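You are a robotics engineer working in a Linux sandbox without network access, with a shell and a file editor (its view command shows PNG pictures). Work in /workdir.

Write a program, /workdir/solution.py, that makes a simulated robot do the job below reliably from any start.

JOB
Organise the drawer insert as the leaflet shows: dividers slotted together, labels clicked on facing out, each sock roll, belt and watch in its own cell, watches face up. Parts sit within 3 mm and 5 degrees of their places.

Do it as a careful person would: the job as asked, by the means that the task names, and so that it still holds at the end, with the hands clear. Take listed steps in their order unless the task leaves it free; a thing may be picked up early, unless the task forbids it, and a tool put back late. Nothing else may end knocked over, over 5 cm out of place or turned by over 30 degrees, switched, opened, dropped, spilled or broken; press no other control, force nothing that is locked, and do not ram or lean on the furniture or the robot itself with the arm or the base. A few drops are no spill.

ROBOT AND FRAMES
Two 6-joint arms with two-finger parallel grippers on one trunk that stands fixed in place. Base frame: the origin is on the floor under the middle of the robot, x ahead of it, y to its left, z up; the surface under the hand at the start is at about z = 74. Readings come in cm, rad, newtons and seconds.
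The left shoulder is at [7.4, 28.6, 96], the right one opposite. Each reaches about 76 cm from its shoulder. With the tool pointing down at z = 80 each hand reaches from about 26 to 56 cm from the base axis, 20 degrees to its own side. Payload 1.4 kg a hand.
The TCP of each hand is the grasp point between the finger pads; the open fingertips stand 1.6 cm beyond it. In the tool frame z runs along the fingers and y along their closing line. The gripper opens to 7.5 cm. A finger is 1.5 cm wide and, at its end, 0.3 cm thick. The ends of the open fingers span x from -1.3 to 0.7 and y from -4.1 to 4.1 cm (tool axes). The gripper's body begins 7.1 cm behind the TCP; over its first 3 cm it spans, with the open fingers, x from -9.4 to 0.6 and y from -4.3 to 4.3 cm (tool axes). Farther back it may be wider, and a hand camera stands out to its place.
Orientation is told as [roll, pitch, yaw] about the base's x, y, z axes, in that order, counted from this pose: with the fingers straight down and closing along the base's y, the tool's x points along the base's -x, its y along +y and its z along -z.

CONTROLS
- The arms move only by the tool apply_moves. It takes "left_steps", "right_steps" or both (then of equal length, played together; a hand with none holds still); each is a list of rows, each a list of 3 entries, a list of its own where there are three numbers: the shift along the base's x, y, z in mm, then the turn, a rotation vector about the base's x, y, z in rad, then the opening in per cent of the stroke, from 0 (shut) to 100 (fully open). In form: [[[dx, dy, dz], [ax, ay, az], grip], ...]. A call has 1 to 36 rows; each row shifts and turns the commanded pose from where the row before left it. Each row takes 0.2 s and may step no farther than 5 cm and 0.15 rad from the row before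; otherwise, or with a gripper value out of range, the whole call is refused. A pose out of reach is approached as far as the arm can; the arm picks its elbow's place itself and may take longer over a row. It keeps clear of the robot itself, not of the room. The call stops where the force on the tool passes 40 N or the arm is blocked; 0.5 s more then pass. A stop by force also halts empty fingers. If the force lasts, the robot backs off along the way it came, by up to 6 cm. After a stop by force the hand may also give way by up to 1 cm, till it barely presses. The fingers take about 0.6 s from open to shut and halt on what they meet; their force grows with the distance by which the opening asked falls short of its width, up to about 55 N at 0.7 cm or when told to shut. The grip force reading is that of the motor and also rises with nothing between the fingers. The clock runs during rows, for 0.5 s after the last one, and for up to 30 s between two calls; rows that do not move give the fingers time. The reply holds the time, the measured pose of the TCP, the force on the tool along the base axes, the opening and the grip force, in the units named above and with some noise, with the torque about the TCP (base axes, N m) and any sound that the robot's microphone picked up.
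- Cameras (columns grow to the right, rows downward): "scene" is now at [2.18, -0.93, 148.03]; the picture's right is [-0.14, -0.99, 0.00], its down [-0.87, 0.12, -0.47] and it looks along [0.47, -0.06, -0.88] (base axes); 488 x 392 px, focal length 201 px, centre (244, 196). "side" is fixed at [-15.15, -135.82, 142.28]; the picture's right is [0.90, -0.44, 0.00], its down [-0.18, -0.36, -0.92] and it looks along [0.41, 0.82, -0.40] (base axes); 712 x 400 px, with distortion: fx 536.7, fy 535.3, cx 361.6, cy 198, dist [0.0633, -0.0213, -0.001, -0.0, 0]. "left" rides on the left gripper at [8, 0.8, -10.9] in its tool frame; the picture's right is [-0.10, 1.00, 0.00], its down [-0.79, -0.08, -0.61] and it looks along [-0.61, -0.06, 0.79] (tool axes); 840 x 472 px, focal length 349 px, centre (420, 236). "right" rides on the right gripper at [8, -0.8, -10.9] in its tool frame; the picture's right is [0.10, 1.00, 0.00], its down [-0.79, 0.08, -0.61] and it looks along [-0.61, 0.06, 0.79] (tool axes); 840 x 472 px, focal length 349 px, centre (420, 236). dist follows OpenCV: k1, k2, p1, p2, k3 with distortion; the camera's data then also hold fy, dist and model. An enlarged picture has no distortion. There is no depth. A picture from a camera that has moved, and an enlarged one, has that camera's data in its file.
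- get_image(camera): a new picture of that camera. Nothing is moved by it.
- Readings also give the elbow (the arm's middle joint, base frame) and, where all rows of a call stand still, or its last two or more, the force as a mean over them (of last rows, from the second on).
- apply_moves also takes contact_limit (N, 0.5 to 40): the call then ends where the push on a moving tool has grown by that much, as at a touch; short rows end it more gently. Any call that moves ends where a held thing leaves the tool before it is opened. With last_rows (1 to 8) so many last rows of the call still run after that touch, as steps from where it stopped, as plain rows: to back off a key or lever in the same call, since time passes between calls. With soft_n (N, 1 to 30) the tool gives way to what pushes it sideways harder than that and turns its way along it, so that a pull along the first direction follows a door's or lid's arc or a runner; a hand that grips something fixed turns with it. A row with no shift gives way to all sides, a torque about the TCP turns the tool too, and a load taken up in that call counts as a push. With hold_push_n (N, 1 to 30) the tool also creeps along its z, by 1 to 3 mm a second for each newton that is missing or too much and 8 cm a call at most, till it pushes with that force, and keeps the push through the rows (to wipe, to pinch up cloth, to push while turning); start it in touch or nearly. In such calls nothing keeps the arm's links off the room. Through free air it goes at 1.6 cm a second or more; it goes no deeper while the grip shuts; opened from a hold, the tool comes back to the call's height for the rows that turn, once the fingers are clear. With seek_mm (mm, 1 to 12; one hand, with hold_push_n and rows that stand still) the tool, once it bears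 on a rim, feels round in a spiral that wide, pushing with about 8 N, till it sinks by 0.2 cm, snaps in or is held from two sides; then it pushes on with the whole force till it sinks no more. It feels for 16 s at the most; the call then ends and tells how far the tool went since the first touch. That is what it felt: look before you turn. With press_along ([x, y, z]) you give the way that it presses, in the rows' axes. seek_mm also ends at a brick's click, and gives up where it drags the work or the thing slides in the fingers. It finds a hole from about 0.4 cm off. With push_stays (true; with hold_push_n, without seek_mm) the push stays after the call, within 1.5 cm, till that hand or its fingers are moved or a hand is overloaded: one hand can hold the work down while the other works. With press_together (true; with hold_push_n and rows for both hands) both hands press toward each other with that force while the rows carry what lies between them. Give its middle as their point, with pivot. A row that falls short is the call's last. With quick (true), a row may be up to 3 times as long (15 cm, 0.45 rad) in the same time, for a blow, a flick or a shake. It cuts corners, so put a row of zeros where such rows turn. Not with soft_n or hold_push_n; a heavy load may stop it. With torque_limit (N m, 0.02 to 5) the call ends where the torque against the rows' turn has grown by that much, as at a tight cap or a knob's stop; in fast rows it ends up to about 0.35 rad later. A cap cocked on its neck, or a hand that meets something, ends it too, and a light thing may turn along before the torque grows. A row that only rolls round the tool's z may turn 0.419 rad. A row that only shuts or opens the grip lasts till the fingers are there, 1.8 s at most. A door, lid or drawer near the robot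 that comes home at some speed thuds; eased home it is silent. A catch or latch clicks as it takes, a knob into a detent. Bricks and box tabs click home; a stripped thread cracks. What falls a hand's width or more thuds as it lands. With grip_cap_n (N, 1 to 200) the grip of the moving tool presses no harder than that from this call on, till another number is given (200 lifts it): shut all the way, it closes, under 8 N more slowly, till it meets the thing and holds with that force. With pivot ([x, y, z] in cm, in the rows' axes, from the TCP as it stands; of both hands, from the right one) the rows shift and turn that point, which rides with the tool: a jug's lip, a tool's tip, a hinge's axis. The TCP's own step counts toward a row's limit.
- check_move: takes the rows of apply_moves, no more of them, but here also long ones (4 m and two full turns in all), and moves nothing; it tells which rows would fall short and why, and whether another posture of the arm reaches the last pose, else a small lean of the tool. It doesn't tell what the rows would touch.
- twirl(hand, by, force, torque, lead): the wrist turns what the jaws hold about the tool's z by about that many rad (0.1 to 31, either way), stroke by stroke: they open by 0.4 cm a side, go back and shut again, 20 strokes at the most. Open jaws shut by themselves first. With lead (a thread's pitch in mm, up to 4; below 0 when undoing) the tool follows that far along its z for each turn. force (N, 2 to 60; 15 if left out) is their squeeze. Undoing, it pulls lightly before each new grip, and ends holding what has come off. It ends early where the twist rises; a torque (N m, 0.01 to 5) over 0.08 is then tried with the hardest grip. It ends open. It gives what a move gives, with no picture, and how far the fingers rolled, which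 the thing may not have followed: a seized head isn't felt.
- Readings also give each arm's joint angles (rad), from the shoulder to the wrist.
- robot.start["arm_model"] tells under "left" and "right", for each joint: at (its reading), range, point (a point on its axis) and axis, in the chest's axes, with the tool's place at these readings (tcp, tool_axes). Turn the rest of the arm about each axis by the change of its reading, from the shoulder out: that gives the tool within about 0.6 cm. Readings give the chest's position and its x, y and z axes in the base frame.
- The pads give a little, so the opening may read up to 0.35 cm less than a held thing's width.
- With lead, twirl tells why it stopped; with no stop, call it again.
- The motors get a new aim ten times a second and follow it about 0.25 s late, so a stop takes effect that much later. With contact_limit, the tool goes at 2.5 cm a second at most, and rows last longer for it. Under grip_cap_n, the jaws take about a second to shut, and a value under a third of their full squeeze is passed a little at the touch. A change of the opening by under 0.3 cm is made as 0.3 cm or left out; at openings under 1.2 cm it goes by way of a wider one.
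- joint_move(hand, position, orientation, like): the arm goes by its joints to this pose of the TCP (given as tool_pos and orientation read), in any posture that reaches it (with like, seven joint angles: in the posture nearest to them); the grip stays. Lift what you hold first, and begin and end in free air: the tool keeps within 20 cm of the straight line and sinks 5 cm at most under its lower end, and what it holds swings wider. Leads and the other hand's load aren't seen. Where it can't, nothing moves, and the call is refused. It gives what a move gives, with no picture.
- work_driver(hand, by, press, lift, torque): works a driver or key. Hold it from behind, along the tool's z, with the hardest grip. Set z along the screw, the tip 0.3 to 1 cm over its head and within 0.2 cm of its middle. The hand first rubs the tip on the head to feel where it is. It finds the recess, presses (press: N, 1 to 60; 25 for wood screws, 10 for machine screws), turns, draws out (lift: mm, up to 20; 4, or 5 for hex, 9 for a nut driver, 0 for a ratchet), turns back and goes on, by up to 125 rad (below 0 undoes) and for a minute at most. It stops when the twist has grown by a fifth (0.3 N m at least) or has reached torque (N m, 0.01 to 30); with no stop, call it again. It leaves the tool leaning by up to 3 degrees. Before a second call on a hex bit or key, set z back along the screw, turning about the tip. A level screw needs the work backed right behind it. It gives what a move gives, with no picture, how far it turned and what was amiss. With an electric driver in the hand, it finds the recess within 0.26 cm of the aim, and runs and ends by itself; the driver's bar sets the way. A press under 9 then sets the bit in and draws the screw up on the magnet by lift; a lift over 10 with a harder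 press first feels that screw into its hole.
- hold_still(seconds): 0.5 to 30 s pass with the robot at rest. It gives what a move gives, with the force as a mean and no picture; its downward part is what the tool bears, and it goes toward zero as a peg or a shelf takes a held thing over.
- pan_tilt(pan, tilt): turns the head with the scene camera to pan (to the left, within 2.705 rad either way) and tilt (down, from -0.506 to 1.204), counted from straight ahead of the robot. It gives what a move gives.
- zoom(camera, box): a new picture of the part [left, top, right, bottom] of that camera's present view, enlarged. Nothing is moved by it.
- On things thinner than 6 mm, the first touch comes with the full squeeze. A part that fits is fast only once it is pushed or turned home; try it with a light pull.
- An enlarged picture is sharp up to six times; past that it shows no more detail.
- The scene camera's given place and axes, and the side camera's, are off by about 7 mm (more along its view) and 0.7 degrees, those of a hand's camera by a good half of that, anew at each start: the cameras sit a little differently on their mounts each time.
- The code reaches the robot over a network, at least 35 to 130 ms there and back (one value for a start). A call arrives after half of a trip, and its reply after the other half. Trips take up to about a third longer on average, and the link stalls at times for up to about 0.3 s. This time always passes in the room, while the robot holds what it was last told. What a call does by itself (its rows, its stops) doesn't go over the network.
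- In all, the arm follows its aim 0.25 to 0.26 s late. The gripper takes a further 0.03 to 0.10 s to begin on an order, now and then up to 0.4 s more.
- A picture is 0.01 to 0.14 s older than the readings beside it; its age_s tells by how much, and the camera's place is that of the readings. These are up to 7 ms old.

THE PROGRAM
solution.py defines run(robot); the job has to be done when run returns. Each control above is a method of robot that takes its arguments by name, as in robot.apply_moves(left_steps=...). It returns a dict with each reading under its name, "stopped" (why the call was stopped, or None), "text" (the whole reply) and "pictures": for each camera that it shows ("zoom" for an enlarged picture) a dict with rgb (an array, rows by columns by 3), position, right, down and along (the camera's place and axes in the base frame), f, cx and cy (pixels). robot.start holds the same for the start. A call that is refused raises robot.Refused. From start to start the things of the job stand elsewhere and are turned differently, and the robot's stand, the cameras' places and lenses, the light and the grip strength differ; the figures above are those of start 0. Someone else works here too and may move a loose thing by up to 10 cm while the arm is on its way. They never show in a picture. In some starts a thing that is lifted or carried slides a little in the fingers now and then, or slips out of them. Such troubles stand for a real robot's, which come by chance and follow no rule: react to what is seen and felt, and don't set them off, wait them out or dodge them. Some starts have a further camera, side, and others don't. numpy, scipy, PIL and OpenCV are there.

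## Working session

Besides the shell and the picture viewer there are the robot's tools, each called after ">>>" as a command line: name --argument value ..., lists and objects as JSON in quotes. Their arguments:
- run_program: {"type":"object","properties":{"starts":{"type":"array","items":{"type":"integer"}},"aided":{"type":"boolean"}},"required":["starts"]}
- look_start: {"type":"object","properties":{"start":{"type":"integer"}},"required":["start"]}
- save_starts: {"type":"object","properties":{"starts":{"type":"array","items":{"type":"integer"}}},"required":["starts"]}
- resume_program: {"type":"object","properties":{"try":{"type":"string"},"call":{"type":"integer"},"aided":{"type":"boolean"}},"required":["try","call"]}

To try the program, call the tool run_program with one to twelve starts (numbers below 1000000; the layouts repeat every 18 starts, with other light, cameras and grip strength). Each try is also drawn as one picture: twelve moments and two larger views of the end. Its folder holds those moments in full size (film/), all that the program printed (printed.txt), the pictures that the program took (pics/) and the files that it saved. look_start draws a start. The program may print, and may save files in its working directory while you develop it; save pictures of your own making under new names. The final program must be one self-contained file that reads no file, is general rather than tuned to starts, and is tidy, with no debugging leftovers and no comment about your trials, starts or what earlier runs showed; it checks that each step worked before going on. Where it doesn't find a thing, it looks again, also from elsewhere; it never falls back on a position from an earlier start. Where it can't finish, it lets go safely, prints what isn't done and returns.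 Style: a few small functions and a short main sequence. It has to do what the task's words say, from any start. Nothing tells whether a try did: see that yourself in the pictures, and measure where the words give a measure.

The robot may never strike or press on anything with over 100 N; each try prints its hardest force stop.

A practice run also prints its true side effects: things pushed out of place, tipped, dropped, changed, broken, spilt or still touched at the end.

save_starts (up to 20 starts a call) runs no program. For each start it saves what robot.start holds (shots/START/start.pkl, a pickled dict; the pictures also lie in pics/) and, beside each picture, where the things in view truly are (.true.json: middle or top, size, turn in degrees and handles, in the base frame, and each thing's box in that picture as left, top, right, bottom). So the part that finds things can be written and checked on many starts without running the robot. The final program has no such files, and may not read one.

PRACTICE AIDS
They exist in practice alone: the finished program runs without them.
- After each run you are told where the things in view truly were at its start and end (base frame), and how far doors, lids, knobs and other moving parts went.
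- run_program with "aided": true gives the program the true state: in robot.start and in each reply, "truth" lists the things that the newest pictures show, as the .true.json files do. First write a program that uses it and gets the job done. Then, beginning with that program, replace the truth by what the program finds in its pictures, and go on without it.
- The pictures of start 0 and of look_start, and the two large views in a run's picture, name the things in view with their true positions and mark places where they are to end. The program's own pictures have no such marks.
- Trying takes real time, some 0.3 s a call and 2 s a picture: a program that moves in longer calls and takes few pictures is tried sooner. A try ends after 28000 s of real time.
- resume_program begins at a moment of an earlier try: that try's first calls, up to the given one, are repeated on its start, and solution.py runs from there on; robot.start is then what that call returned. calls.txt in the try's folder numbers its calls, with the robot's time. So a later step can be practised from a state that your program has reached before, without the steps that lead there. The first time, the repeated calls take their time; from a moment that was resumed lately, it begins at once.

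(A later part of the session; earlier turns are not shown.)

```bash
cd /workdir && cat src/d_arm.py src/e_motion.py
```

```text
# ---------------------------------------------------------------- the arms

DOWN = np.diag([-1.0, 1, -1])
UPPER_ARM, FOREARM, WRIST, HAND = 26.4, np.array([24.5, 0, 6]), 7.4, np.array([-4.4, 0, -16.63])
JOINT_LOW = np.array([-2.4, -1.2, 0.58, -1.46, -1.45, -1.97])
JOINT_HIGH = np.array([2.4, 1.9, 2.9, 1.46, 1.45, 1.97])
TUCKED = np.array([0.1, 1.7, 1.1])       # shoulder, elbow and wrist that hold the hand high and near
STIFFNESS = np.array([80, 80, 80, 10, 10, 10])


def hand_pose(p, yaw=0.0, pitch=0.0, roll=0.0):
    """A pose of the hand; it points down at first, and a pitch leans it the way it faces."""
    return frame(rz(yaw) @ ry(-pitch) @ rx(roll) @ DOWN, p)


def chain(q):
    """The pose of the hand from the arm's foot, and a point on and the axis of each joint."""
    turned = rz(q[0])
    shoulder = 2 * turned[:, 0]
    elbow = shoulder + UPPER_ARM * (turned @ ry(q[1]))[:, 2]
    wrist = elbow + turned @ ry(q[1] + q[2] - np.pi / 2) @ FOREARM
    pitched = turned @ ry(q[1] + q[2] + q[3] - np.pi)
    knuckle = wrist - WRIST * pitched[:, 2]
    R = pitched @ rx(q[4]) @ rz(q[5])
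    return (frame(R @ DOWN, knuckle + R @ HAND),
            np.array([0 * elbow, shoulder, elbow, wrist, knuckle, knuckle]),
            np.array([turned[:, 2], *[turned[:, 1]] * 3, pitched[:, 0], R[:, 2]]))


def angles_for(T):
    """The joint angles for a pose of the hand from the arm's foot; NaN where it is too far."""
    R = T[:3, :3] @ DOWN
    knuckle = T[:3, 3] - R @ HAND
    turn = np.arctan2(knuckle[1], knuckle[0])
    M = rz(-turn) @ R
    pitch = np.arctan2(M[0, 2], M[2, 2])
    r = np.hypot(*knuckle[:2]) - 2 + WRIST * np.sin(pitch)
    z = knuckle[2] + WRIST * np.cos(pitch)
    length = np.hypot(FOREARM[0], FOREARM[2])
    cos = (r * r + z * z - UPPER_ARM ** 2 - length ** 2) / (2 * UPPER_ARM * length)
    bend = np.arccos(cos) if abs(cos) <= 1 else np.nan
    shoulder = np.arctan2(r, z) - np.arctan2(length * np.sin(bend), UPPER_ARM + length * cos)
    elbow = bend + np.arctan2(FOREARM[2], FOREARM[0])
    return np.array([turn, shoulder, elbow, np.pi + pitch - shoulder - elbow,
                     -np.arcsin(np.clip(M[1, 2], -1, 1)), np.arctan2(M[1, 0], M[1, 1])])


def weight_torques(q):
    """About what each joint bears of the arm's own weight (N m)."""
    T, points, axes = chain(q)
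    middles = np.vstack([(points[:-1] + points[1:]) / 2, apply(T, [-3.5, 0, -9])])
    masses = np.triu(np.tile([0, 1.4, 1.0, 0.4, 0.4, 0.9], (6, 1)))
    lever = masses @ middles - masses.sum(1)[:, None] * points
    return 0.098 * (lever[:, 0] * axes[:, 1] - lever[:, 1] * axes[:, 0])


class Calibration:
    """Learns, picture by picture, where a hand and its camera truly are for the angles read."""
    SIGMA = np.r_[[2.5 * DEG] * 6,                       # zero of each joint
                  [1.5] * 3, [1.5 * DEG] * 3,            # foot of the arm
                  [0.1] * 3, [0.45 * DEG] * 3,           # length of the hand, turn of its camera
                  np.array([0, .1, .1, .5, .5, .5]) * DEG + 1e-6,    # sag under weight
                  [0.12 * DEG] * 6]                      # play, by the way a joint last moved
    NOISE = spread(0.03, 0.08)

    def __init__(self, foot, mount):
        self.foot, self.mount = foot, mount
        self.x, self.cov, self.sightings = np.zeros(30), np.eye(30), []

    def hand(self, q, play, x=None):
        p = self.SIGMA * (self.x if x is None else x)
        true = q + p[:6] + p[18:24] * weight_torques(q) + p[24:] * play
        return nudge(self.foot, p[6:12]) @ chain(true)[0] @ shift(*p[12:15])

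    def angles(self, T, play=0.0):
        p = self.SIGMA * self.x
        q = angles_for(inv(nudge(self.foot, p[6:12])) @ T @ shift(*-p[12:15])) - p[:6]
        return q - p[18:24] * weight_torques(q) - p[24:] * play

    def camera(self, q, play, x=None):
        x = self.x if x is None else x
        turn = nudge(np.eye(4), np.r_[0, 0, 0, (self.SIGMA * x)[15:18]])
        return self.hand(q, play, x) @ turn @ self.mount

    def rates(self, q, play):
        T = self.camera(q, play)
        return np.array([gap(T, self.camera(q, play, self.x + d)) for d in np.eye(30) / 50]).T * 50

    def doubt(self, rates):
        return np.linalg.cholesky(rates @ self.cov @ rates.T + self.NOISE @ self.NOISE.T)

    def learn(self, q, play, rates, camera, info):
        info = np.linalg.solve(np.eye(6) + info @ self.NOISE @ self.NOISE.T, info)
        self.sightings.append((q, play, rates, camera, info))
        self.solve()

    def solve(self):
        for stage in range(3):
            total, pull = np.eye(30), -self.x
            for q, play, rates, camera, info in self.sightings:
                miss = gap(self.camera(q, play), camera)
                weight = info / (1 + (miss @ info @ miss / 25 if stage else 0))
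                total, pull = total + rates.T @ weight @ rates, pull + rates.T @ weight @ miss
            self.cov = np.linalg.inv(total)
            self.x = self.x + self.cov @ pull


def read_pose(reading, side):
    """The pose of a hand in the robot's base frame, as its motors tell it."""
    R = Rotation.from_euler('xyz', reading[side + '_orientation']).as_matrix()
    return frame(R @ DOWN, reading[side + '_tool_pos'])


FEET = {'left': shift(6, 30, 96), 'right': shift(6, -30, 96)}


def find_mount(pictures, mount, width):
    """Where a hand's camera truly sits on it, from the outline of the fingers in its pictures."""
    view = View(dict(pictures[0], rgb=np.mean([p['rgb'] for p in pictures], 0)), mount)
    *parts, body = hand_parts(np.eye(4), width)
    parts, view.cover = [Thing(BACKDROP)] + parts, [body]
    share, _ = search(view, parts, [], spread(0.5, 0.2), np.zeros(3), 0.9, 8)
    return inv(parts[0].T) @ view.T, share
# ---------------------------------------------------------------- moving an arm

def clearance(parts, obstacles, cap=2.0):
    """The least distance between two lists of things, up to cap."""
    points = np.vstack([apply(t.T, t.shape.points) for t in parts])
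    low, high, least = points.min(0) - cap, points.max(0) + cap, cap
    for obstacle in obstacles:
        corners = apply(obstacle.T, obstacle.shape.corners)
        if (corners.min(0) < high).all() and (corners.max(0) > low).all():
            least = min(least, obstacle.distance(points, cap).min())
            edges = apply(obstacle.T, obstacle.shape.points)
            edges = edges[((edges > low) & (edges < high)).all(1)]
            if len(edges):
                least = min(least, *[t.distance(edges, cap).min() for t in parts])
    return least


def raised(hand, height):
    """A hand's pose moved up, square to its closing line."""
    up = np.array([0, 0, 1]) - hand[2, 1] * hand[:3, 1]
    return shift(*up * height / norm(up)) @ hand


def eased(count):
    return (1 - np.cos(np.pi * np.arange(1, count + 1) / count)) / 2


class Arm:
    """Brings a hand to true poses in the world, against the friction in the arm's joints."""

    def __init__(self, robot, side):
        self.robot, self.side = robot, side
        mount = inv(read_pose(robot.start, side)) @ camera_pose(robot.start['pictures'][side])
        self.calibration = Calibration(FEET[side], mount)
        self.q = self.aim = angles_for(inv(FEET[side]) @ read_pose(robot.start, side))
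        self.play, self.bias = np.zeros(6), np.zeros(6)
        self.drag = np.array([0.25, 0.8, 0.45, 0.55, 0.55, 0.4]) * DEG
        self.opening, self.held, self.hold, self.span = 7.5, None, None, 0.0
        self.heard, self.astray = '', False
        self.update(robot.start)

    def update(self, reply):
        q = angles_for(inv(FEET[self.side]) @ read_pose(reply, self.side))
        self.play = np.clip(self.play + (q - self.q) / (0.15 * DEG), -1, 1)
        self.q, self.reply, self.width = q, reply, reply[self.side + '_width']
        self.T = self.calibration.hand(q, self.play)
        if self.held and self.width < 0.4 * self.span:
            self.held = None
        if self.held:
            self.held.T = self.T @ self.hold

    def parts(self, T=None, width=None):
        """The hand and what it holds, at a pose."""
        T = self.T if T is None else T
        parts = hand_parts(T, self.width if width is None else width) + [Thing(WRIST_PARTS, T)]
        return parts + ([Thing(self.held.shape, T @ self.hold)] if self.held else [])

    def outline(self):
        """All of the arm that can hide something from another camera."""
        joints = apply(self.calibration.foot, chain(self.q)[1][1:5])
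        cube = box(*[(-4.5, 4.5)] * 3)
        links = Shape([(np.vstack([a + cube, b + cube]), BLACK) for a, b in zip(joints, joints[1:])], 50)
        return self.parts()[:4] + [Thing(links)]

    def room(self, T):
        """How far (rad) the joints would be from their limits at a pose; below 0: out of reach."""
        q = self.calibration.angles(T)
        return np.nan_to_num(np.minimum(q - JOINT_LOW, JOINT_HIGH - q).min(), nan=-1.0)

    def send(self, aims, **options):
        """Commands these joint angles, one row each or more where the step is long."""
        rows, poses = [], [chain(aim)[0] for aim in [self.aim] + list(aims)]
        for A, B in zip(poses, poses[1:]):
            step = gap(A, B)
            n = int(max(norm(step[:3]) / 4.5, norm(step[3:]) / 0.14)) + 1
            rows += [[list(step[:3] * 10 / n), list(step[3:] / n), self.opening / 0.075]] * n
        self.aim, held = aims[-1], self.held
        for k in range(0, len(rows), 36):
            self.update(self.robot.apply_moves(**{self.side + '_steps': rows[k:k + 36]}, **options))
            self.heard += str(self.reply.get('heard', ''))
            faults = [text for key, text in self.reply.items()
                      if text and (key == 'stopped' or 'out of reach' in key)]
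            if faults or held is not self.held:
                self.aim, self.astray = self.q + self.bias, True
                raise Trouble(f'the {self.side} arm stopped: {(faults + ["the grip is empty"])[0]}')

    def back_off(self, height=6.0):
        """Lifts the hand from what it may touch; after a stop, it also sets the commanded pose anew."""
        for rise in (height, height / 2):
            if self.room(raised(self.T, rise)) > 0:
                self.slide(raised(self.T, rise), 1.0, not self.astray)
                break
        if self.astray:
            self.aim, self.astray = np.clip(self.q + self.bias, JOINT_LOW, JOINT_HIGH), False
            T = FEET[self.side] @ chain(self.aim)[0]
            angles = Rotation.from_matrix(T[:3, :3] @ DOWN).as_euler('xyz')
            self.update(self.robot.joint_move(hand=self.side, position=list(T[:3, 3]), orientation=list(angles),
                                              like=self.reply[self.side + '_joint angles']))

    def follow(self, path, free=True):
        """Moves through these joint angles, each aimed beyond by what its friction will take."""
        before, at, lead, way, aims = self.q, self.q, self.aim - self.q, np.zeros(6), []
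        for q in path:
            moves = abs(q - at) > 0.07 * DEG
            way, at = np.where(moves, np.sign(q - at), way), np.where(moves, q, at)
            aims.append(at + np.where(way, self.bias + self.drag * way, lead))
        self.send(aims + aims[-1:])
        if free:
            short = np.clip(at - self.q, -0.6 * DEG, 0.6 * DEG) * abs(way)
            stuck = abs(self.q - before) < 0.04 * DEG
            self.bias = self.bias + np.where(stuck, 0.07 * DEG * way, 0.25 * short)
            self.drag = np.maximum(self.drag + 0.08 * short * way, 0.1 * DEG)

    def slide(self, T, step=1.0, free=True):
        """Moves the hand in a straight line."""
        x = gap(self.T, T)
        count = int(1.6 * max(norm(x[:3]), 25 * norm(x[3:])) / step) + 1
        poses = [nudge(self.T, s * x) for s in eased(count)]
        if min(self.room(pose) for pose in poses) < -0.04:
            raise Trouble(f'a pose is out of reach of the {self.side} arm')
        way = np.sign(self.calibration.angles(T) - self.q)
        play = np.where(abs(self.calibration.angles(T) - self.q) > 0.3 * DEG, way, self.play)
        self.follow([self.calibration.angles(pose, play) for pose in poses], free)

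    def settle(self, T, within=0.1, points=np.zeros((1, 3)), tries=8):
        """Slides to a pose and corrects till the given points of the hand are near their places."""
        for _ in range(tries):
            miss = norm(apply(self.T, points) - apply(T, points)).max()
            if miss < within and norm(gap(self.T, T)[3:]) < 10 * DEG * within:
                break
            self.slide(T)

    def bear(self, T, force, point):
        """Aims at a pose and so far beyond it that the arm's soft joints push with this force (N)."""
        q = self.calibration.angles(T)
        hand, points, axes = chain(q)
        X = hand @ inv(T)
        torques = np.cross(axes, apply(X, point) - points) @ X[:3, :3] @ force / 100
        goal = q + self.bias + torques / STIFFNESS + self.drag * np.tanh(torques / STIFFNESS / DEG)
        self.send([self.aim + s * (goal - self.aim) for s in (0.25, 0.5, 0.75, 1, 1)])

    def relax(self):
        """Takes the strain off the joints where they stand."""
        self.bear(self.T, np.zeros(3), self.T[:3, 3])

    def swing(self, goal, obstacles, margin=1.5):
        """Moves by the joints to these angles, in an arc high or near enough to clear the obstacles."""
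        def room(q):
            return clearance(self.parts(self.calibration.hand(q, 0)), obstacles, margin)

        needed = min(room(self.q), room(goal)) - 0.15
        for rise, tuck in ((0, 0), (0.1, 0), (0.2, 0), (0.35, 0), (0.1, 0.4), (0.2, 0.7), (0.5, 0), (0, 1),
                           (0.35, 1)):
            s = eased(int(max(abs(goal - self.q).max(), 2 * rise + tuck) / 0.05) + 3)
            path, arc = self.q + np.outer(s, goal - self.q), 4 * s * (1 - s)
            path[:, 1:4] += tuck * arc[:, None] * (TUCKED - path[:, 1:4])
            path[:, 1] -= rise * np.sqrt(arc)
            if all(room(q) >= needed for q in path):
                return self.follow(path)
        raise Trouble(f'no free way for the {self.side} arm')

    def grip(self, opening, rows=3, **options):
        self.opening = float(np.clip(opening, 0, 7.5))
        self.send([self.aim] * rows, **options)

    def take(self, thing):
        self.held, self.hold = thing, inv(self.T) @ thing.T

    def let_go(self, extra=0.9):
        self.held = None
        self.grip(max(self.width, self.span) + extra)
        self.back_off()
```

```bash
cd /workdir && cat src/f_bench.py src/g_carry.py
```

```text
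# ---------------------------------------------------------------- the work place

def copies(things):
    return [Thing(t.shape, t.T) for t in things]


def shifted(view, X):
    """Moves a view, with the hand that it sees, by the transform X."""
    for part in [view] + view.cover:
        part.T = X @ part.T


class Bench:
    """What is known of the work place, and the ways to look at it."""

    def __init__(self, robot, dividers, labels, items):
        self.robot, self.dividers, self.labels, self.items = robot, dividers, labels, items
        self.left, self.right = self.arms = Arm(robot, 'left'), Arm(robot, 'right')
        self.kit, self.unseen, self.limits = Thing(KIT), [UNSEEN], []
        self.head = self.lookout = None

    def things(self, *but):
        """Everything that is known to stand on the table."""
        but += tuple(arm.held for arm in self.arms)
        parts = [p for p in self.dividers + self.labels + self.items if p.T is not None]
        return [t for t in [self.kit] + parts + self.unseen if t not in but]

    def scenery(self, *but):
        return self.things(*but) + self.limits[1:]

    def other(self, arm):
        return self.left if arm is self.right else self.right

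    def obstacles(self, arm):
        return self.things() + self.limits + [Thing(GUARD, self.other(arm).T)]

    def fits(self, arm, T, margin):
        """Whether a hand reaches a pose and has room there."""
        return arm.room(T) > 0.06 and clearance(arm.parts(T), self.obstacles(arm), margin) >= margin

    def travel(self, arm, T, margin=1.5):
        if arm.room(T) < -0.04:
            raise Trouble(f'a pose is out of reach of the {arm.side} arm')
        if arm is self.right:
            self.lookout = None
        arm.swing(arm.calibration.angles(T), self.obstacles(arm), margin)

    def park(self, arm):
        s = 1 if arm is self.left else -1
        goal = angles_for(inv(FEET[arm.side]) @ hand_pose((13, 55 * s, 100), 70 * DEG * s))
        if arm is self.right:
            self.lookout = None
        if abs(goal - arm.q).max() > 0.1:
            arm.swing(goal, self.obstacles(arm) if self.limits else [])

    def make_way(self, arm):
        """Takes the other arm aside; the right one goes where its camera can watch the insert."""
        if arm is self.right:
            self.park(self.left)
        elif not self.lookout:
            poses = [hand_pose((x, -37, 25), yaw * DEG, 42 * DEG) for x, yaw in ((-4, 78), (2, 85), (-8, 70))]
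            self.right.grip(0, 1)
            self.travel(self.right, max(poses, key=lambda T: min(self.right.room(T), 0.2)))
            self.lookout = self.look(self.right)

    def picture(self, camera, T):
        """A new view from a camera that is thought to be at this pose, or at a function of its own."""
        picture = self.robot.get_image(camera=camera)['pictures'][camera]
        view = View(picture, T(camera_pose(picture)))
        view.camera, view.picture = camera, picture
        return view

    def enlarged(self, view, point, breadth):
        """A new and sharper view of so many cm around a point of a view whose camera has not moved."""
        half = view.f * breadth / 2 / norm(point - view.T[:3, 3]) * view.size / view.size[0]
        half = np.clip(half, view.size / 12, view.size / 2.2)
        middle = np.clip(view.pixel(np.array(point, float)), half, view.size - half)
        zoom = self.robot.zoom(camera=view.camera, box=np.r_[middle - half, middle + half].tolist())
        zoom = zoom['pictures']['zoom']
        close = View(zoom, view.T @ inv(camera_pose(view.picture)) @ camera_pose(zoom))
        close.cover = view.cover + [t for arm in self.arms if arm.side != view.camera and self.limits
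                                    for t in arm.outline()]
        return close

    def watch(self, point, breadth):
        """Views of a place from the head and, if it is on the lookout, from the right hand."""
        return [self.enlarged(view, point, breadth) for view in (self.head, self.lookout) if view]

    def find_kit(self):
        """Finds the insert and the rack with the head's camera, and from them the arms' feet."""
        for tilt in (1.0, 0.9, 1.1):
            self.robot.pan_tilt(pan=0.05, tilt=tilt)
            view, kit = self.picture('scene', lambda T: shift(-42, 0, -74.8) @ T), copies(self.things(UNSEEN))
            search(view, kit, [], spread([7, 7, 0.7], [0.7, 0.7, 3]), np.zeros(3), 0.7, 8)
            shifted(view, inv(kit[0].T))
            views = [self.enlarged(view, (0, y, 0), 78) for y in (-30, 0, 30)]
            kit = copies(self.things(UNSEEN))
            share = fit(views, kit, [], spread(0.5, 0.5), np.zeros(3))[0]
            log('kit', share)
            if share > 0.62:
                break
        else:
            raise Trouble('the drawer insert was not found')
        shifted(view, inv(kit[0].T))
        told = camera_pose(view.picture)
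        base = frame(rz(gap(told, view.T)[5]), view.T[:3, 3]) @ shift(*-told[:3, 3])
        self.head, self.limits = view, [BEYOND, Thing(PLATFORM, base)]
        for arm in self.arms:
            arm.calibration.foot = base @ FEET[arm.side]
            arm.update(arm.reply)

    def look(self, arm):
        """A view from a hand's camera, placed by the kit; it also refines the arm's calibration."""
        calibration = arm.calibration
        view = self.picture(arm.side, lambda _: calibration.camera(arm.q, arm.play))
        view.cover, eye = hand_parts(view.T @ inv(calibration.mount), arm.width), view.T[:3, 3]
        rates = calibration.rates(arm.q, arm.play)
        doubt = calibration.doubt(rates)
        blur = norm(pixel_rates(view, apply(view.T, [[0, 0, 28]] * 2), np.eye(2), eye) @ doubt).max()
        marks = [self.kit] + [d for d in self.dividers if d.known and d is not arm.held]
        kit, others = copies(marks), self.scenery(*marks) + self.other(arm).outline() + arm.parts()[4:]
        if blur > 3:
            view.share, info = search(view, kit, others, 1.3 * doubt, eye)
        else:
            view.share, info = fit([view], kit, others, 1.5 * doubt, eye)
        if view.share > (0.55 if blur > 3 else 0.35):
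            shifted(view, inv(kit[0].T))
            calibration.learn(arm.q, arm.play, rates, view.T, info)
            arm.update(arm.reply)
        return view

    def calibrate(self, arm):
        """Shows the kit to a hand's camera in varied postures, the first of them well above it."""
        s = 1 if arm is self.left else -1
        stances = [((-2, 4 * s, 20), -25 * s, 15, 0), ((-6, 14 * s, 20), 15 * s, 5, 0),
                   ((0, 2 * s, 15), -70 * s, 25, 0), ((-4, 8 * s, 14), 30 * s, 20, 15 * s),
                   ((2, 22 * s, 14), -40 * s, 0, -10 * s), ((-9, -4 * s, 13), -95 * s, 20, 0),
                   ((0, 0, 13), 0, 30, 0), ((-4, 16 * s, 12), -80 * s, -10, 0)]
        calibration, pictures = arm.calibration, []
        for p, *turns in stances:
            poses = [hand_pose(p, *np.add(turns, (0, lean, 0)) * DEG) for lean in (0, 10, 20, 30)]
            for T in [T for T in poses if self.fits(arm, T, 3)][:1]:
                self.travel(arm, T, 3)
                pictures.append(self.look(arm).picture)
        calibration.mount, share = find_mount(pictures, calibration.mount, arm.width)
        log('mount', arm.side, share, calibration.mount[:3, 3], len(calibration.sightings))
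        if len(calibration.sightings) < 4 or share < 0.7:
            raise Trouble(f'the {arm.side} arm could not be calibrated')
        calibration.solve()
        arm.update(arm.reply)

    def inspect(self, point, count=1, back=7.5):
        """Views of a point from the nearer hand's camera: a steep one first, then from other sides."""
        point = np.array(point, float)
        arm = min(self.arms, key=lambda a: norm(a.calibration.foot[:3, 3] - point) - 12 * (a is self.left))
        self.make_way(arm)
        if arm.opening < 7.5:
            arm.grip(7.5, 1)
        poses = [hand_pose(point, yaw * DEG, pitch * DEG) @ shift(z=-back)
                 for yaw in range(-150, 151, 15) for pitch in (-20, -10, 0, 10, 20, 32, 45)]
        poses = [T for T in poses if arm.room(T) > 0.1]
        eyes = np.array([(T @ arm.calibration.mount)[:3, 3] - point for T in poses]).reshape(-1, 3)
        eyes /= norm(eyes)[:, None]
        merit = eyes[:, 2] - [0.05 * abs(arm.calibration.angles(T) - arm.q).max() for T in poses]
        apart, views = np.full(len(poses), 0.6), []
        for _ in range(count):
            for k in np.argsort(-merit - 1.5 * apart):
                sight = point + np.outer(np.arange(3.5, back + 10, 0.3), eyes[k])
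                if (self.fits(arm, poses[k], 1.5)
                        and all(t.distance(sight).min() > 0.3 for t in [self.kit] + self.limits)):
                    self.travel(arm, poses[k])
                    views.append(self.look(arm))
                    apart = np.minimum(apart, norm(eyes - eyes[k]))
                    break
        return [self.balance(view) for view in views]

    def balance(self, view):
        return balance(view, self.scenery(*self.labels, *self.items, UNSEEN))

    def from_above(self, *points):
        """The head's views of these places, with both arms out of its way."""
        for arm in self.arms:
            self.park(arm)
        return [self.balance(self.enlarged(self.head, point, 60)) for point in points]
# ---------------------------------------------------------------- picking up and putting down

Grasp = namedtuple('Grasp', 'T width cost')     # the hand's pose on a part, and the width it holds
Spot = namedtuple('Spot', 'put rest way')       # where a part is let go, where it then rests, and how
LAST_RESORT = 2.0                               # the cost of a grasp that is only taken at need


class Part(Thing):
    """A thing that has to be brought to its place; its kind tells how it is found, held and checked."""
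    squeeze, hover = 200, 4.5

    def __init__(self, name, shape, place, T=None):
        super().__init__(shape, T, name)
        self.place, self.known, self.done = place, T is not None, False
        self.breadth = 1.6 * norm(np.ptp(shape.corners, axis=0))

    def slack(self, T):
        """How much wider than it the fingers open to take it from a pose."""
        return 1.0

    def stops(self, bench):
        return []


def grasp_at(centre, R, depth, width, cost=0.0):
    """A grasp whose fingertips go this deep past a centre."""
    return Grasp(frame(R, centre) @ shift(0.13, 0, depth - 1.52), width, cost)


def reach_ease(arm, hand):
    """How easily an arm reaches a pose and the way up from it, up to 1; below 0: not safely."""
    if hand[2, 2] > -0.35 or arm.room(hand) < 0:
        return -9.0
    return min(1.0, (min(arm.room(hand), arm.room(raised(hand, 6))) - 0.08) / 0.25)


def space_ease(hand, opening, obstacles):
    """How much room a hand has at a pose, up to 1; below 0: too little."""
    *fingers, body = hand_parts(hand, opening)
    return min(1.0, (clearance(fingers, obstacles, 0.3) - 0.09) / 0.06,
               (clearance(hand_parts(raised(hand, 0.4), opening)[:2], obstacles, 0.6) - 0.12) / 0.4,
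               clearance([body, Thing(WRIST_PARTS, hand)], obstacles, 1.6) - 0.6)


def strain(hand):
    """A cost for leaning, and a high one where that lays the hand's camera flat."""
    return 0.5 * np.arccos(-hand[2, 2].clip(-1, 1)) ** 2 + 2 * (hand[2, 0] < -0.75)


def plan_move(bench, part):
    """The arm, grasp and spot that begin the shortest series of regrasps to the part's place."""
    obstacles, grasps, memory = bench.things(part) + bench.limits, part.grasps(), {}

    def recall(function, hand, key, *args):
        entry = function, (hand.round(2) + 0.0).tobytes(), key
        if entry not in memory:
            memory[entry] = function(*args)
        return memory[entry]

    def moves(T, level, least):
        """The worth of each way from a pose to the spots of a level, given with their onward worth."""
        for arm, grasp in itertools.product(bench.arms, [g for g in grasps if g.cost < LAST_RESORT or least < 0]):
            for spot, onward in level:
                ends = (T @ grasp.T, grasp.width + part.slack(T)), (spot.put @ grasp.T, grasp.width + 0.4)
                ease = recall(reach_ease, ends[0][0], arm, arm, ends[0][0])
                if ease <= least:
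                    break
                ease = min(ease, recall(reach_ease, ends[1][0], arm, arm, ends[1][0]))
                for hand, opening in ends:
                    if ease > least:
                        ease = min(ease, recall(space_ease, hand, opening, hand, opening, obstacles))
                if ease > least:
                    yield onward + ease - grasp.cost - sum(strain(hand) for hand, _ in ends), arm, grasp, spot

    for least in (0.0, -0.3):
        level, rest = [(goal, goal.rest[2, 3] - goal.put[2, 3]) for goal in part.goals()], part.stops(bench)
        while level:
            best = max(moves(part.T, level, least), key=lambda move: move[0], default=None)
            if best:
                return best[1:]
            worth = [[move[0] for move in moves(stop.rest, level, least + 0.1)] for stop in rest]
            level = [(stop, max(w)) for stop, w in zip(rest, worth) if w]
            rest = [stop for stop, w in zip(rest, worth) if not w]
    return None, None, None


def pick_up(bench, arm, part, grasp):
    """Takes a part and lifts it, once it has been seen in its place from right above."""
    bench.make_way(arm)
    arm.grip(grasp.width + part.slack(part.T), 1)
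    bench.travel(arm, raised(part.T @ grasp.T, 6))
    part.confirm(bench, arm)
    hand = part.T @ grasp.T
    arm.settle(raised(hand, 2.5), 0.2)
    arm.settle(hand, 0.12)
    arm.grip(0, 1, grip_cap_n=part.squeeze)
    log('  picked', bench.robot.n, 'width', arm.width, 'of', grasp.width, 'force', arm.reply[arm.side + '_grasp_force'], gap(hand, arm.T)[:3])
    if not 0.5 * grasp.width < arm.width < grasp.width + 0.9:
        raise Trouble('the fingers did not catch it')
    x = gap(inv(grasp.T), inv(arm.T) @ part.T)
    part.T, arm.span = arm.T @ nudge(inv(grasp.T), x * [1, 0, 1, 0, 1, 0]), grasp.width
    arm.take(part)
    arm.back_off()


def measure(part, views, others, near, far, centre):
    """Fits a part to views within the near doubt; or within the far one, where that is clearly better."""
    results = []
    for afar in (0, 1, 1):
        trial = Thing(part.shape, part.T)
        if afar:
            match(views, [trial], others, far, centre)
        results.append((fit(views, [trial], others, near, centre)[0] - 0.1 * afar, trial.T))
        if results[0][0] > 0.8:
            break
    log('  measure', part.name, *[(round(float(s), 2), gap(part.T, T)[:3], (gap(part.T, T)[3:] / DEG).round(1)) for s, T in results[:1] + sorted(results[1:], key=lambda r: -r[0])[:1]])
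    share, part.T = max(results, key=lambda r: r[0])
    for v in views: keep(None, 'measure', v, [part])
    return share


def check_hold(bench, arm):
    """Measures where a held part sits between the fingers, in which it may have slid."""
    part, axes = arm.held, arm.T[:3, :3]
    views = [bench.look(arm)] + bench.watch(part.middle(), part.breadth)
    turn = 25 / part.breadth
    measure(part, views, bench.scenery(), spread([0.12, 0.04, 0.12], [0.2 * turn, turn, 0.2 * turn], axes),
            spread([0.5, 0.02, 0.5], [0.1, min(5 * turn, 12), 0.1], axes), arm.T[:3, 3])
    arm.take(part)


def set_down(arm, place):
    arm.settle(shift(z=2) @ place @ inv(arm.hold), 0.2)
    arm.slide(place @ inv(arm.hold), 0.7, False)
    arm.settle(place @ inv(arm.hold), 0.15, tries=2)
    log('  set down', gap(place, arm.held.T)[:3], gap(place, arm.held.T)[3:] / DEG)
    if arm.held.T[2, 3] > place[2, 3] + 0.5:
        raise Trouble('it has caught on something')
    arm.let_go(0.5)


def deliver(bench, arm, spot, tries=4):
    """Brings the held part to a spot and leaves it there."""
    part = arm.held
    try:
        bench.travel(arm, shift(z=part.hover) @ spot.put @ inv(arm.hold))
        check_hold(bench, arm)
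        spot.way(arm, spot.put)
        part.T = spot.rest
    except Trouble as trouble:
        if not arm.held or tries == 1:
            raise
        print(f'{part.name}: {trouble}; trying again')
        arm.back_off(max(1.0, spot.put[2, 3] + part.hover - part.T[2, 3]))
        deliver(bench, arm, spot, tries - 1)


def recover(bench, arm, origin):
    """Frees a hand after a mishap; what it still holds goes back to where it came from."""
    for step in (lambda: arm.held and arm.back_off(),
                 lambda: arm.held and deliver(bench, arm, Spot(origin, origin, set_down), 1),
                 lambda: arm.let_go(), lambda: arm.astray and arm.back_off(2)):
        with contextlib.suppress(Trouble):
            step()


def bring(bench, part, mishaps=4):
    """Brings a part to its place, by way of stops where one grasp will not do. Tells if it is there."""
    for _ in range(mishaps + 8):
        arm = None
        try:
            if not part.known:
                part.locate(bench)
                part.known = True
            if part.done or not mishaps:
                break
            origin = part.T
            arm, grasp, spot = plan_move(bench, part)
            if not arm:
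                log('NO PLAN', part.name, part.T)
                break
            log('MOVE', part.name, bench.robot.n, arm.side, grasp.width, 'from', part.T[:3, 3], describe(part.T @ grasp.T), 'to', spot.put[:3, 3], describe(spot.put @ grasp.T), spot.way.__name__, 't', arm.reply['time'])
            pick_up(bench, arm, part, grasp)
            deliver(bench, arm, spot)
            part.review(bench, arm)
        except Trouble as trouble:
            print(f'{part.name}: {trouble}')
            log('TROUBLE', bench.robot.n, part.name, trouble)
            part.known, mishaps = False, mishaps - 1
            for hand in bench.arms:
                if hand is arm or hand.astray:
                    recover(bench, hand, origin if arm else None)
            if mishaps < 0:
                break
    return part.done
```

```bash
cd /workdir && cat src/h_dividers.py src/i_labels.py src/j_items.py src/z_main.py
```

```text
# ---------------------------------------------------------------- dividers

def slot_divider(arm, place):
    """Dips one end under the rim, finds the wall with it, levels out and slides down the slots."""
    half = arm.held.shape.high[0, 0]
    ends = apply(arm.hold, [(-half, 0, -2), (half, 0, -2)])

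    def pose(along, height, tilt=0.0):
        corner = shift(half + along, 0, height - FLOOR_Z - 2) @ frame(ry(tilt))
        return place @ corner @ shift(-half, 0, 2) @ inv(arm.hold)

    tilt = 0.75 / half
    arm.settle(pose(-0.7, 7, tilt), 0.25, ends)
    arm.settle(pose(-0.7, 5.3, tilt), 0.2, ends)
    arm.slide(pose(0.4, 5.4, tilt), 0.4, False)
    arm.slide(pose(0.4, 5.4), 0.4, False)
    arm.settle(pose(0, 5.3), 0.13, ends)
    for height in (4.2, 3.2, 2.0, FLOOR_Z):
        arm.slide(pose(0, height), 0.4, False)
        if apply(arm.T, ends)[:, 2].max() > height + 0.45:
            log('  jam', height, apply(inv(place) @ arm.T, ends).ravel() + [half, 0, 2.8, -half, 0, 2.8])
            arm.relax()
            raise Trouble('it does not go down its slots')
    arm.bear(pose(0, FLOOR_Z), (0, 0, -8), arm.T[:3, 3])
    arm.relax()
    log('  slotted', apply(inv(place) @ arm.T, ends).ravel() + [half, 0, 2.8, -half, 0, 2.8])
    arm.let_go()


class Divider(Part):
    hover = 7.0

    def slack(self, T):
        return 2.0

    def grasps(self):
        return [grasp_at((x, 0, 0.7), hand_pose(0, 0, lean * DEG)[:3, :3], 0.5, 0.4,
                         0.1 * abs(x) + 0.01 * abs(lean - 11))
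                for lean in (0, 10, 17, 24, 30, 36)
                for x in ((-1.8, 1.8, -5.5) if self.shape is LONG else (0, -1.5, -6.5))]

    def goals(self):
        return [Spot(self.place, self.place, slot_divider)]

    def measure(self, bench, views, slide):
        axes = self.T[:3, :3]
        return measure(self, views, bench.scenery(self), spread([0.1, 0.05, 0.1], [0.1, 0.4, 0.15], axes),
                       spread([slide, 0.02, 0.6], [0.1, 2, 0.1], axes), self.T[:3, 3])

    def locate(self, bench):
        views = bench.from_above(self.middle()) + bench.inspect(self.middle(), 2, 14)
        if self.measure(bench, views, 3) < 0.45:
            raise Trouble('it was not found')
        self.done = self.seated()

    def confirm(self, bench, arm):
        if self.measure(bench, [bench.look(arm)] + bench.watch(self.middle(), self.breadth), 1) < 0.4:
            raise Trouble('it is not where it was')

    def seated(self):
        return abs(apply(self.T, self.shape.corners) - apply(self.place, self.shape.corners)).max() < 0.3

    def review(self, bench, arm):
        share = self.measure(bench, [bench.look(arm)] + bench.watch(self.middle(), self.breadth), 0.02)
        self.done = share > 0.4 and self.seated()
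        if not self.done:
            raise Trouble('it is not seated')
        self.T = self.place


def make_dividers():
    places = [frame(rz(-90 * DEG), (x, 0, FLOOR_Z + 2)) for x in LONG_X]
    places += [shift(0, y, FLOOR_Z + 2) for y in SHORT_Y]
    names = 'back long', 'front long', 'right short', 'middle short', 'left short'
    return [Divider(name + ' divider', LONG if 'long' in name else SHORT, place, shift(2, y, 2))
            for name, place, y in zip(names, places, RACK_Y)]
# ---------------------------------------------------------------- labels

def straddle(arm, place):
    """Lowers a label's long leg beside the wall, leans it on the wall and slides the label down."""
    tips = apply(arm.hold, box((-0.7,), (-2.2, 2.2), (-2,)))
    for x, z in ((-0.35, 2.3), (-0.35, 0.7)):
        arm.settle(place @ shift(x, 0, z) @ inv(arm.hold), 0.13, tips)
    for x, z in ((0.2, 0.7), (0.1, 0)):
        arm.slide(place @ shift(x, 0, z) @ inv(arm.hold), 0.3, False)
    log('  straddle', gap(place, arm.held.T)[:3], gap(place, arm.held.T)[3:] / DEG)
    if arm.held.T[2, 3] > place[2, 3] + 0.3:
        arm.slide(place @ shift(0.1, 0, -0.15) @ inv(arm.hold), 0.3, False)
    if arm.held.T[2, 3] > place[2, 3] + 0.3:
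        raise Trouble('it does not go over the wall')


def hang_label(arm, place):
    straddle(arm, place)
    arm.let_go()


def click_label(arm, place):
    """Presses a label onto the wall, harder and harder, till it is heard to snap home."""
    label, arm.heard = arm.held, ''
    straddle(arm, shift(z=0.7) @ place)
    for force in (5, 11, 17, 23, 29):
        arm.bear(place @ inv(arm.hold), (0, 0, -force), place[:3, 3])
        log('  press', force, gap(place, arm.held.T)[:3], gap(place, arm.held.T)[3:] / DEG, arm.reply[arm.side + '_wrist_force'], arm.heard)
        label.done = 'snap' in arm.heard or 'click' in arm.heard
        if label.done:
            break
    arm.relax()
    if not label.done:
        raise Trouble('it does not click on')
    arm.let_go()


class Label(Part):
    def grasps(self):
        """From all round it: by its ends, by its legs, and from its web to its short leg."""
        grasps = []
        for angle, flip in itertools.product(np.arange(48) * 7.5 * DEG, (0, np.pi)):
            R = ry(angle) @ rz(flip)
            grasps.append(grasp_at((0, 0, 0.2 if R[2, 2] < 0.2 else -0.4), R, 0.4, 4.4))
            for y in (0, -1.1, 1.1):
                if abs(R[2, 2]) > 0.7:
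                    grasps.append(grasp_at((0, y, -0.3), rz(90 * DEG) @ R, 0.4, 1.68, 0.3 * abs(y)))
                if R[2, 2] < -0.7:
                    grasps.append(grasp_at((0.4, y, -0.3), ry(90 * DEG) @ rz(90 * DEG) @ R, 0.6, 1.6,
                                           0.7 + 0.3 * abs(y)))
        return grasps

    def goals(self):
        return [Spot(self.place, self.place, click_label)]

    def stops(self, bench):
        """It can hang on the insert's left wall, or be laid or tipped over on the empty rack."""
        stops = [Spot(shift(z=0.7) @ T, T, hang_label)
                 for T in (frame(rz(90 * DEG), (x, 15.5, RIM_Z)) for x in (-8.3, 0, 8.3))]
        others = [t for t in bench.things(self) if t is not bench.kit]
        middle = max([(2, 28, 1), (2, 23, 1), (2, 33, 1)],
                     key=lambda p: min(t.distance([p], 5)[0] for t in others))
        for yaw, (turn, tilt) in itertools.product(np.arange(8) * 45, ((90, 0), (90, 25), (180, 0), (180, 30))):
            poses = [frame(rz(yaw * DEG) @ ry(-angle * DEG), middle) for angle in (turn + tilt, turn)]
            put, rest = [shift(z=-apply(T, self.shape.corners)[:, 2].min()) @ T for T in poses]
            stops.append(Spot(shift(z=0.05) @ put, rest, set_down))
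        return stops

    def leads(self, bench):
        """Places where it may be: where it was, then where its colour shows in ever more views."""
        if self.T is not None:
            yield self.middle()
        surveys = [lambda: bench.from_above((2, 36, 1), (0, 0, 3))]
        places = [(-11, 38, 1), (2, 40, 1), (15, 39, 1), (0, 26, 1), (-6, 0, 3), (8, 0, 3), (-15, 12, 1), (-15, -12, 1)]
        if self.T is not None:
            places.sort(key=lambda p: norm(p - self.middle()))
        tried = []
        for survey in surveys + [functools.partial(bench.inspect, p, 1, 14) for p in places]:
            blobs = [blob for view in survey() for blob in label_blobs(view, self.name)]
            log('  leads', self.name, [(round(b[0]), b[1][:2].round()) for b in blobs])
            for _, point, _ in sorted(blobs, key=lambda blob: -blob[0])[:2]:
                if -19 < point[0] < 25 and -16 < point[1] < 56 and all(norm(point - p) > 2 for p in tried):
                    tried.append(point)
                    yield point

    def locate(self, bench):
        for point in self.leads(bench):
            views = bench.inspect(point, 3)
            T, share = fit_label(views, self.name, point, bench.scenery(self), self.T)
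            for v in views: keep(None, self.name, v, [Thing(self.shape, T, self.name)] if share else [])
            log('  located', self.name, round(share, 2), share and (T[:3, 3], T[:3, 0], T[:3, 2]))
            if share > 0.5:
                self.T = T
                return
        raise Trouble('it was not found')

    def confirm(self, bench, arm):
        trial, view = Thing(self.shape, self.T, self.name), bench.look(arm)
        share = fit([view], [trial], bench.scenery(self), spread(0.08, 1.5))[0]
        log('  confirm', round(share, 2), gap(self.T, trial.T)[:3], gap(self.T, trial.T)[3:] / DEG); keep(None, 'confirm', view, [trial])
        if share < 0.45:
            raise Trouble('it is not where it was')
        self.T = trial.T

    def review(self, bench, arm):
        self.known = self.done


def make_labels():
    return [Label(name, shape, shift(-12.5, y, RIM_Z)) for name, (shape, y) in LABELS.items()]
# ---------------------------------------------------------------- socks, belts and watches

class Item(Part):
    squeeze, hover = 20, 6.5
    ROUND, ACROSS, ENDS = np.arange(0, 360, 15), (90, 270), (0, 180)
    # for each kind: the yaws of a hold, its width, and its heights with their costs
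    HOLDS = {'sock': [(ACROSS, 4.9, {2.7: 0, 3.3: 0.4}), (ENDS, 5.6, {2.9: 0.1, 3.6: 0.4, 4.1: 0.8})],
             'belt': [(ROUND, 5.7, {2.1: 0, 2.6: 0.4})],
             'watch': [(ACROSS, 4.45, {2.2: 0, 2.8: 0.4}), (ENDS, 5.25, {2.3: 0.2, 2.9: 0.6}),
                       (ROUND, 3.6, {4.6: LAST_RESORT})]}

    def slack(self, T):
        return 0.6 if T[2, 3] > FLOOR_Z / 2 else 1.2

    def turns(self):
        """The yaws in which it looks the same."""
        return np.array(self.ROUND if 'belt' in self.name else self.ENDS) * DEG

    def grasps(self):
        return [grasp_at((0, 0, height), hand_pose(0, yaw * DEG, lean * DEG)[:3, :3], 0.7, width, cost)
                for yaws, width, heights in self.HOLDS[self.name.split()[1]]
                for height, cost in heights.items() for yaw in yaws
                for lean in (-25, -12, 0, 10, 20, 28, 35, 41, 46)]

    def spots(self, place, turns, drops):
        return [Spot(shift(z=drop) @ place @ frame(rz(yaw)), place @ frame(rz(yaw)), set_down)
                for yaw in turns for drop in drops]

    def goals(self):
        return self.spots(self.place, self.turns(), (0.15, 0.6, 1.1))

    def stops(self, bench):
        """It can wait in an empty cell near the middle, or on a free part of the mat."""
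        turns, others = np.arange(4) * 90 * DEG, [t for t in bench.things(self) if t is not bench.kit]
        cells = [item.place for item in bench.items if item is not self and not item.done
                 and abs(item.place[1, 3]) < 5 and item.place[0, 3] < 5]
        spots = np.insert(mesh(np.arange(-10, 13, 2), np.arange(-38, -21, 2)), 2, 2, axis=1)
        room = np.min([t.distance(spots, 5) for t in others], 0) - 0.02 * spots[:, 0]
        mat = [shift(*spots[room.argmax(), :2])] if room.max() > 4 else []
        return [spot for place in cells + mat for spot in self.spots(place, turns, (0.15,))]

    def refine(self, bench, views, reach):
        """Measures it near where it is thought to be, by its colours and then by its edges."""
        T, score = refine_item(views, self.name, self.T[:2, 3], reach)
        trial = Thing(self.shape, min((T @ frame(rz(yaw)) for yaw in self.turns()),
                                      key=lambda U: norm(gap(U, self.T)[3:])), self.name)
        rocking = len(set(ground(apply(T, 0.6 * self.shape.corners)))) > 1
        doubt = spread([0.15, 0.15, 0.3], [7, 7, 4]) if rocking else spread([0.15, 0.15, 0.03], [0.5, 0.5, 4])
        rough = trial.T
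        share = fit(views, [trial], bench.scenery(self), doubt, trial.middle())[0]
        log('  refine', self.name, round(score, 1), round(share, 2), gap(self.T, rough)[[0, 1, 5]] * [1, 1, 57], gap(self.T, trial.T) * [1, 1, 1, 57, 57, 57], 'at', trial.T[:3, 3])
        for v in views: keep(None, 'refine', v, [trial])
        if score < 0:
            raise Trouble('it is not where it was')
        self.T = trial.T

    def locate(self, bench):
        survey_items(bench, [item for item in bench.items if not item.known])
        if not self.known:
            raise Trouble('it was not found')
        self.done = self.in_cell()

    def confirm(self, bench, arm):
        self.refine(bench, [bench.balance(bench.look(arm))], 1.2)

    def in_cell(self):
        return abs(gap(self.T, self.place)[:2]).max() < 1.4

    def review(self, bench, arm):
        self.confirm(bench, arm)
        self.done = self.in_cell()


def survey_items(bench, items):
    """Looks for these items from the head and from a hand above the table's right part."""
    views = bench.from_above((2, -35, 2), (0, 0, 2))
    for point in ((-8, -26, 3), (-8, -44, 3), (5, -44, 3), (15, -44, 3), (15, -24, 3), (5, -26, 3)):
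        views += bench.inspect(point, 1, 14)
    for v in views: keep(None, 'items', v)
    xy = mesh(np.arange(-17, 23, 1.25), np.arange(-55, 13, 1.25))
    xy = xy[(xy[:, 1] < -18) | (xy[:, 0] > 15) & (xy[:, 1] < -10)]
    xy = np.vstack([xy] + [item.place[:2, 3] for item in bench.items if items != bench.items])
    for item in bench.items:
        if item not in items:
            xy = xy[norm(xy - item.T[:2, 3]) > 4]
    found, bench.unseen = find_items(views, [item.name for item in items], xy), []
    for item in items:
        item.T, score = found.get(item.name, (None, -9))
        log('  found', item.name, round(score, 1), item.T is not None and (item.T[:3, 3], round(np.arctan2(item.T[1, 0], item.T[0, 0]) / DEG)))
        item.known = score > -0.5


def make_items():
    return [Item(name, shape, shift(*cell, FLOOR_Z)) for name, (shape, cell) in ITEMS.items()]
# ---------------------------------------------------------------- the job

def prepare(bench):
    for arm in bench.arms:
        bench.park(arm)
    bench.find_kit()
    bench.calibrate(bench.right)
    bench.park(bench.right)
    bench.calibrate(bench.left)


def do_step(bench, parts):
    """One step of the leaflet; a part that gives trouble is tried again after the others."""
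    for attempt in range(3):
        for part in [part for part in parts if not part.done]:
            part.known = part.known and not attempt
            bring(bench, part)
            checkpoint(bench, part.name.replace(' ', '_'))
    if not all(part.done for part in parts):
        raise Trouble('a step could not be finished')


def run(robot):
    dividers, labels, items = make_dividers(), make_labels(), make_items()
    bench = Bench(robot, dividers, labels, items)
    try:
        prepare(bench)
        for parts in (dividers[:2], dividers[2:], labels, items[:6], items[6:]):
            do_step(bench, parts)
    except (Trouble, robot.Refused) as trouble:
        print(f'Stopping: {trouble}')
    for arm in bench.arms:
        with contextlib.suppress(Trouble, robot.Refused):
            bench.park(arm)
    missing = [part.name for part in dividers + labels + items if not part.done]
    print('Not done: ' + ', '.join(missing) if missing else 'The drawer insert is organised.')
```

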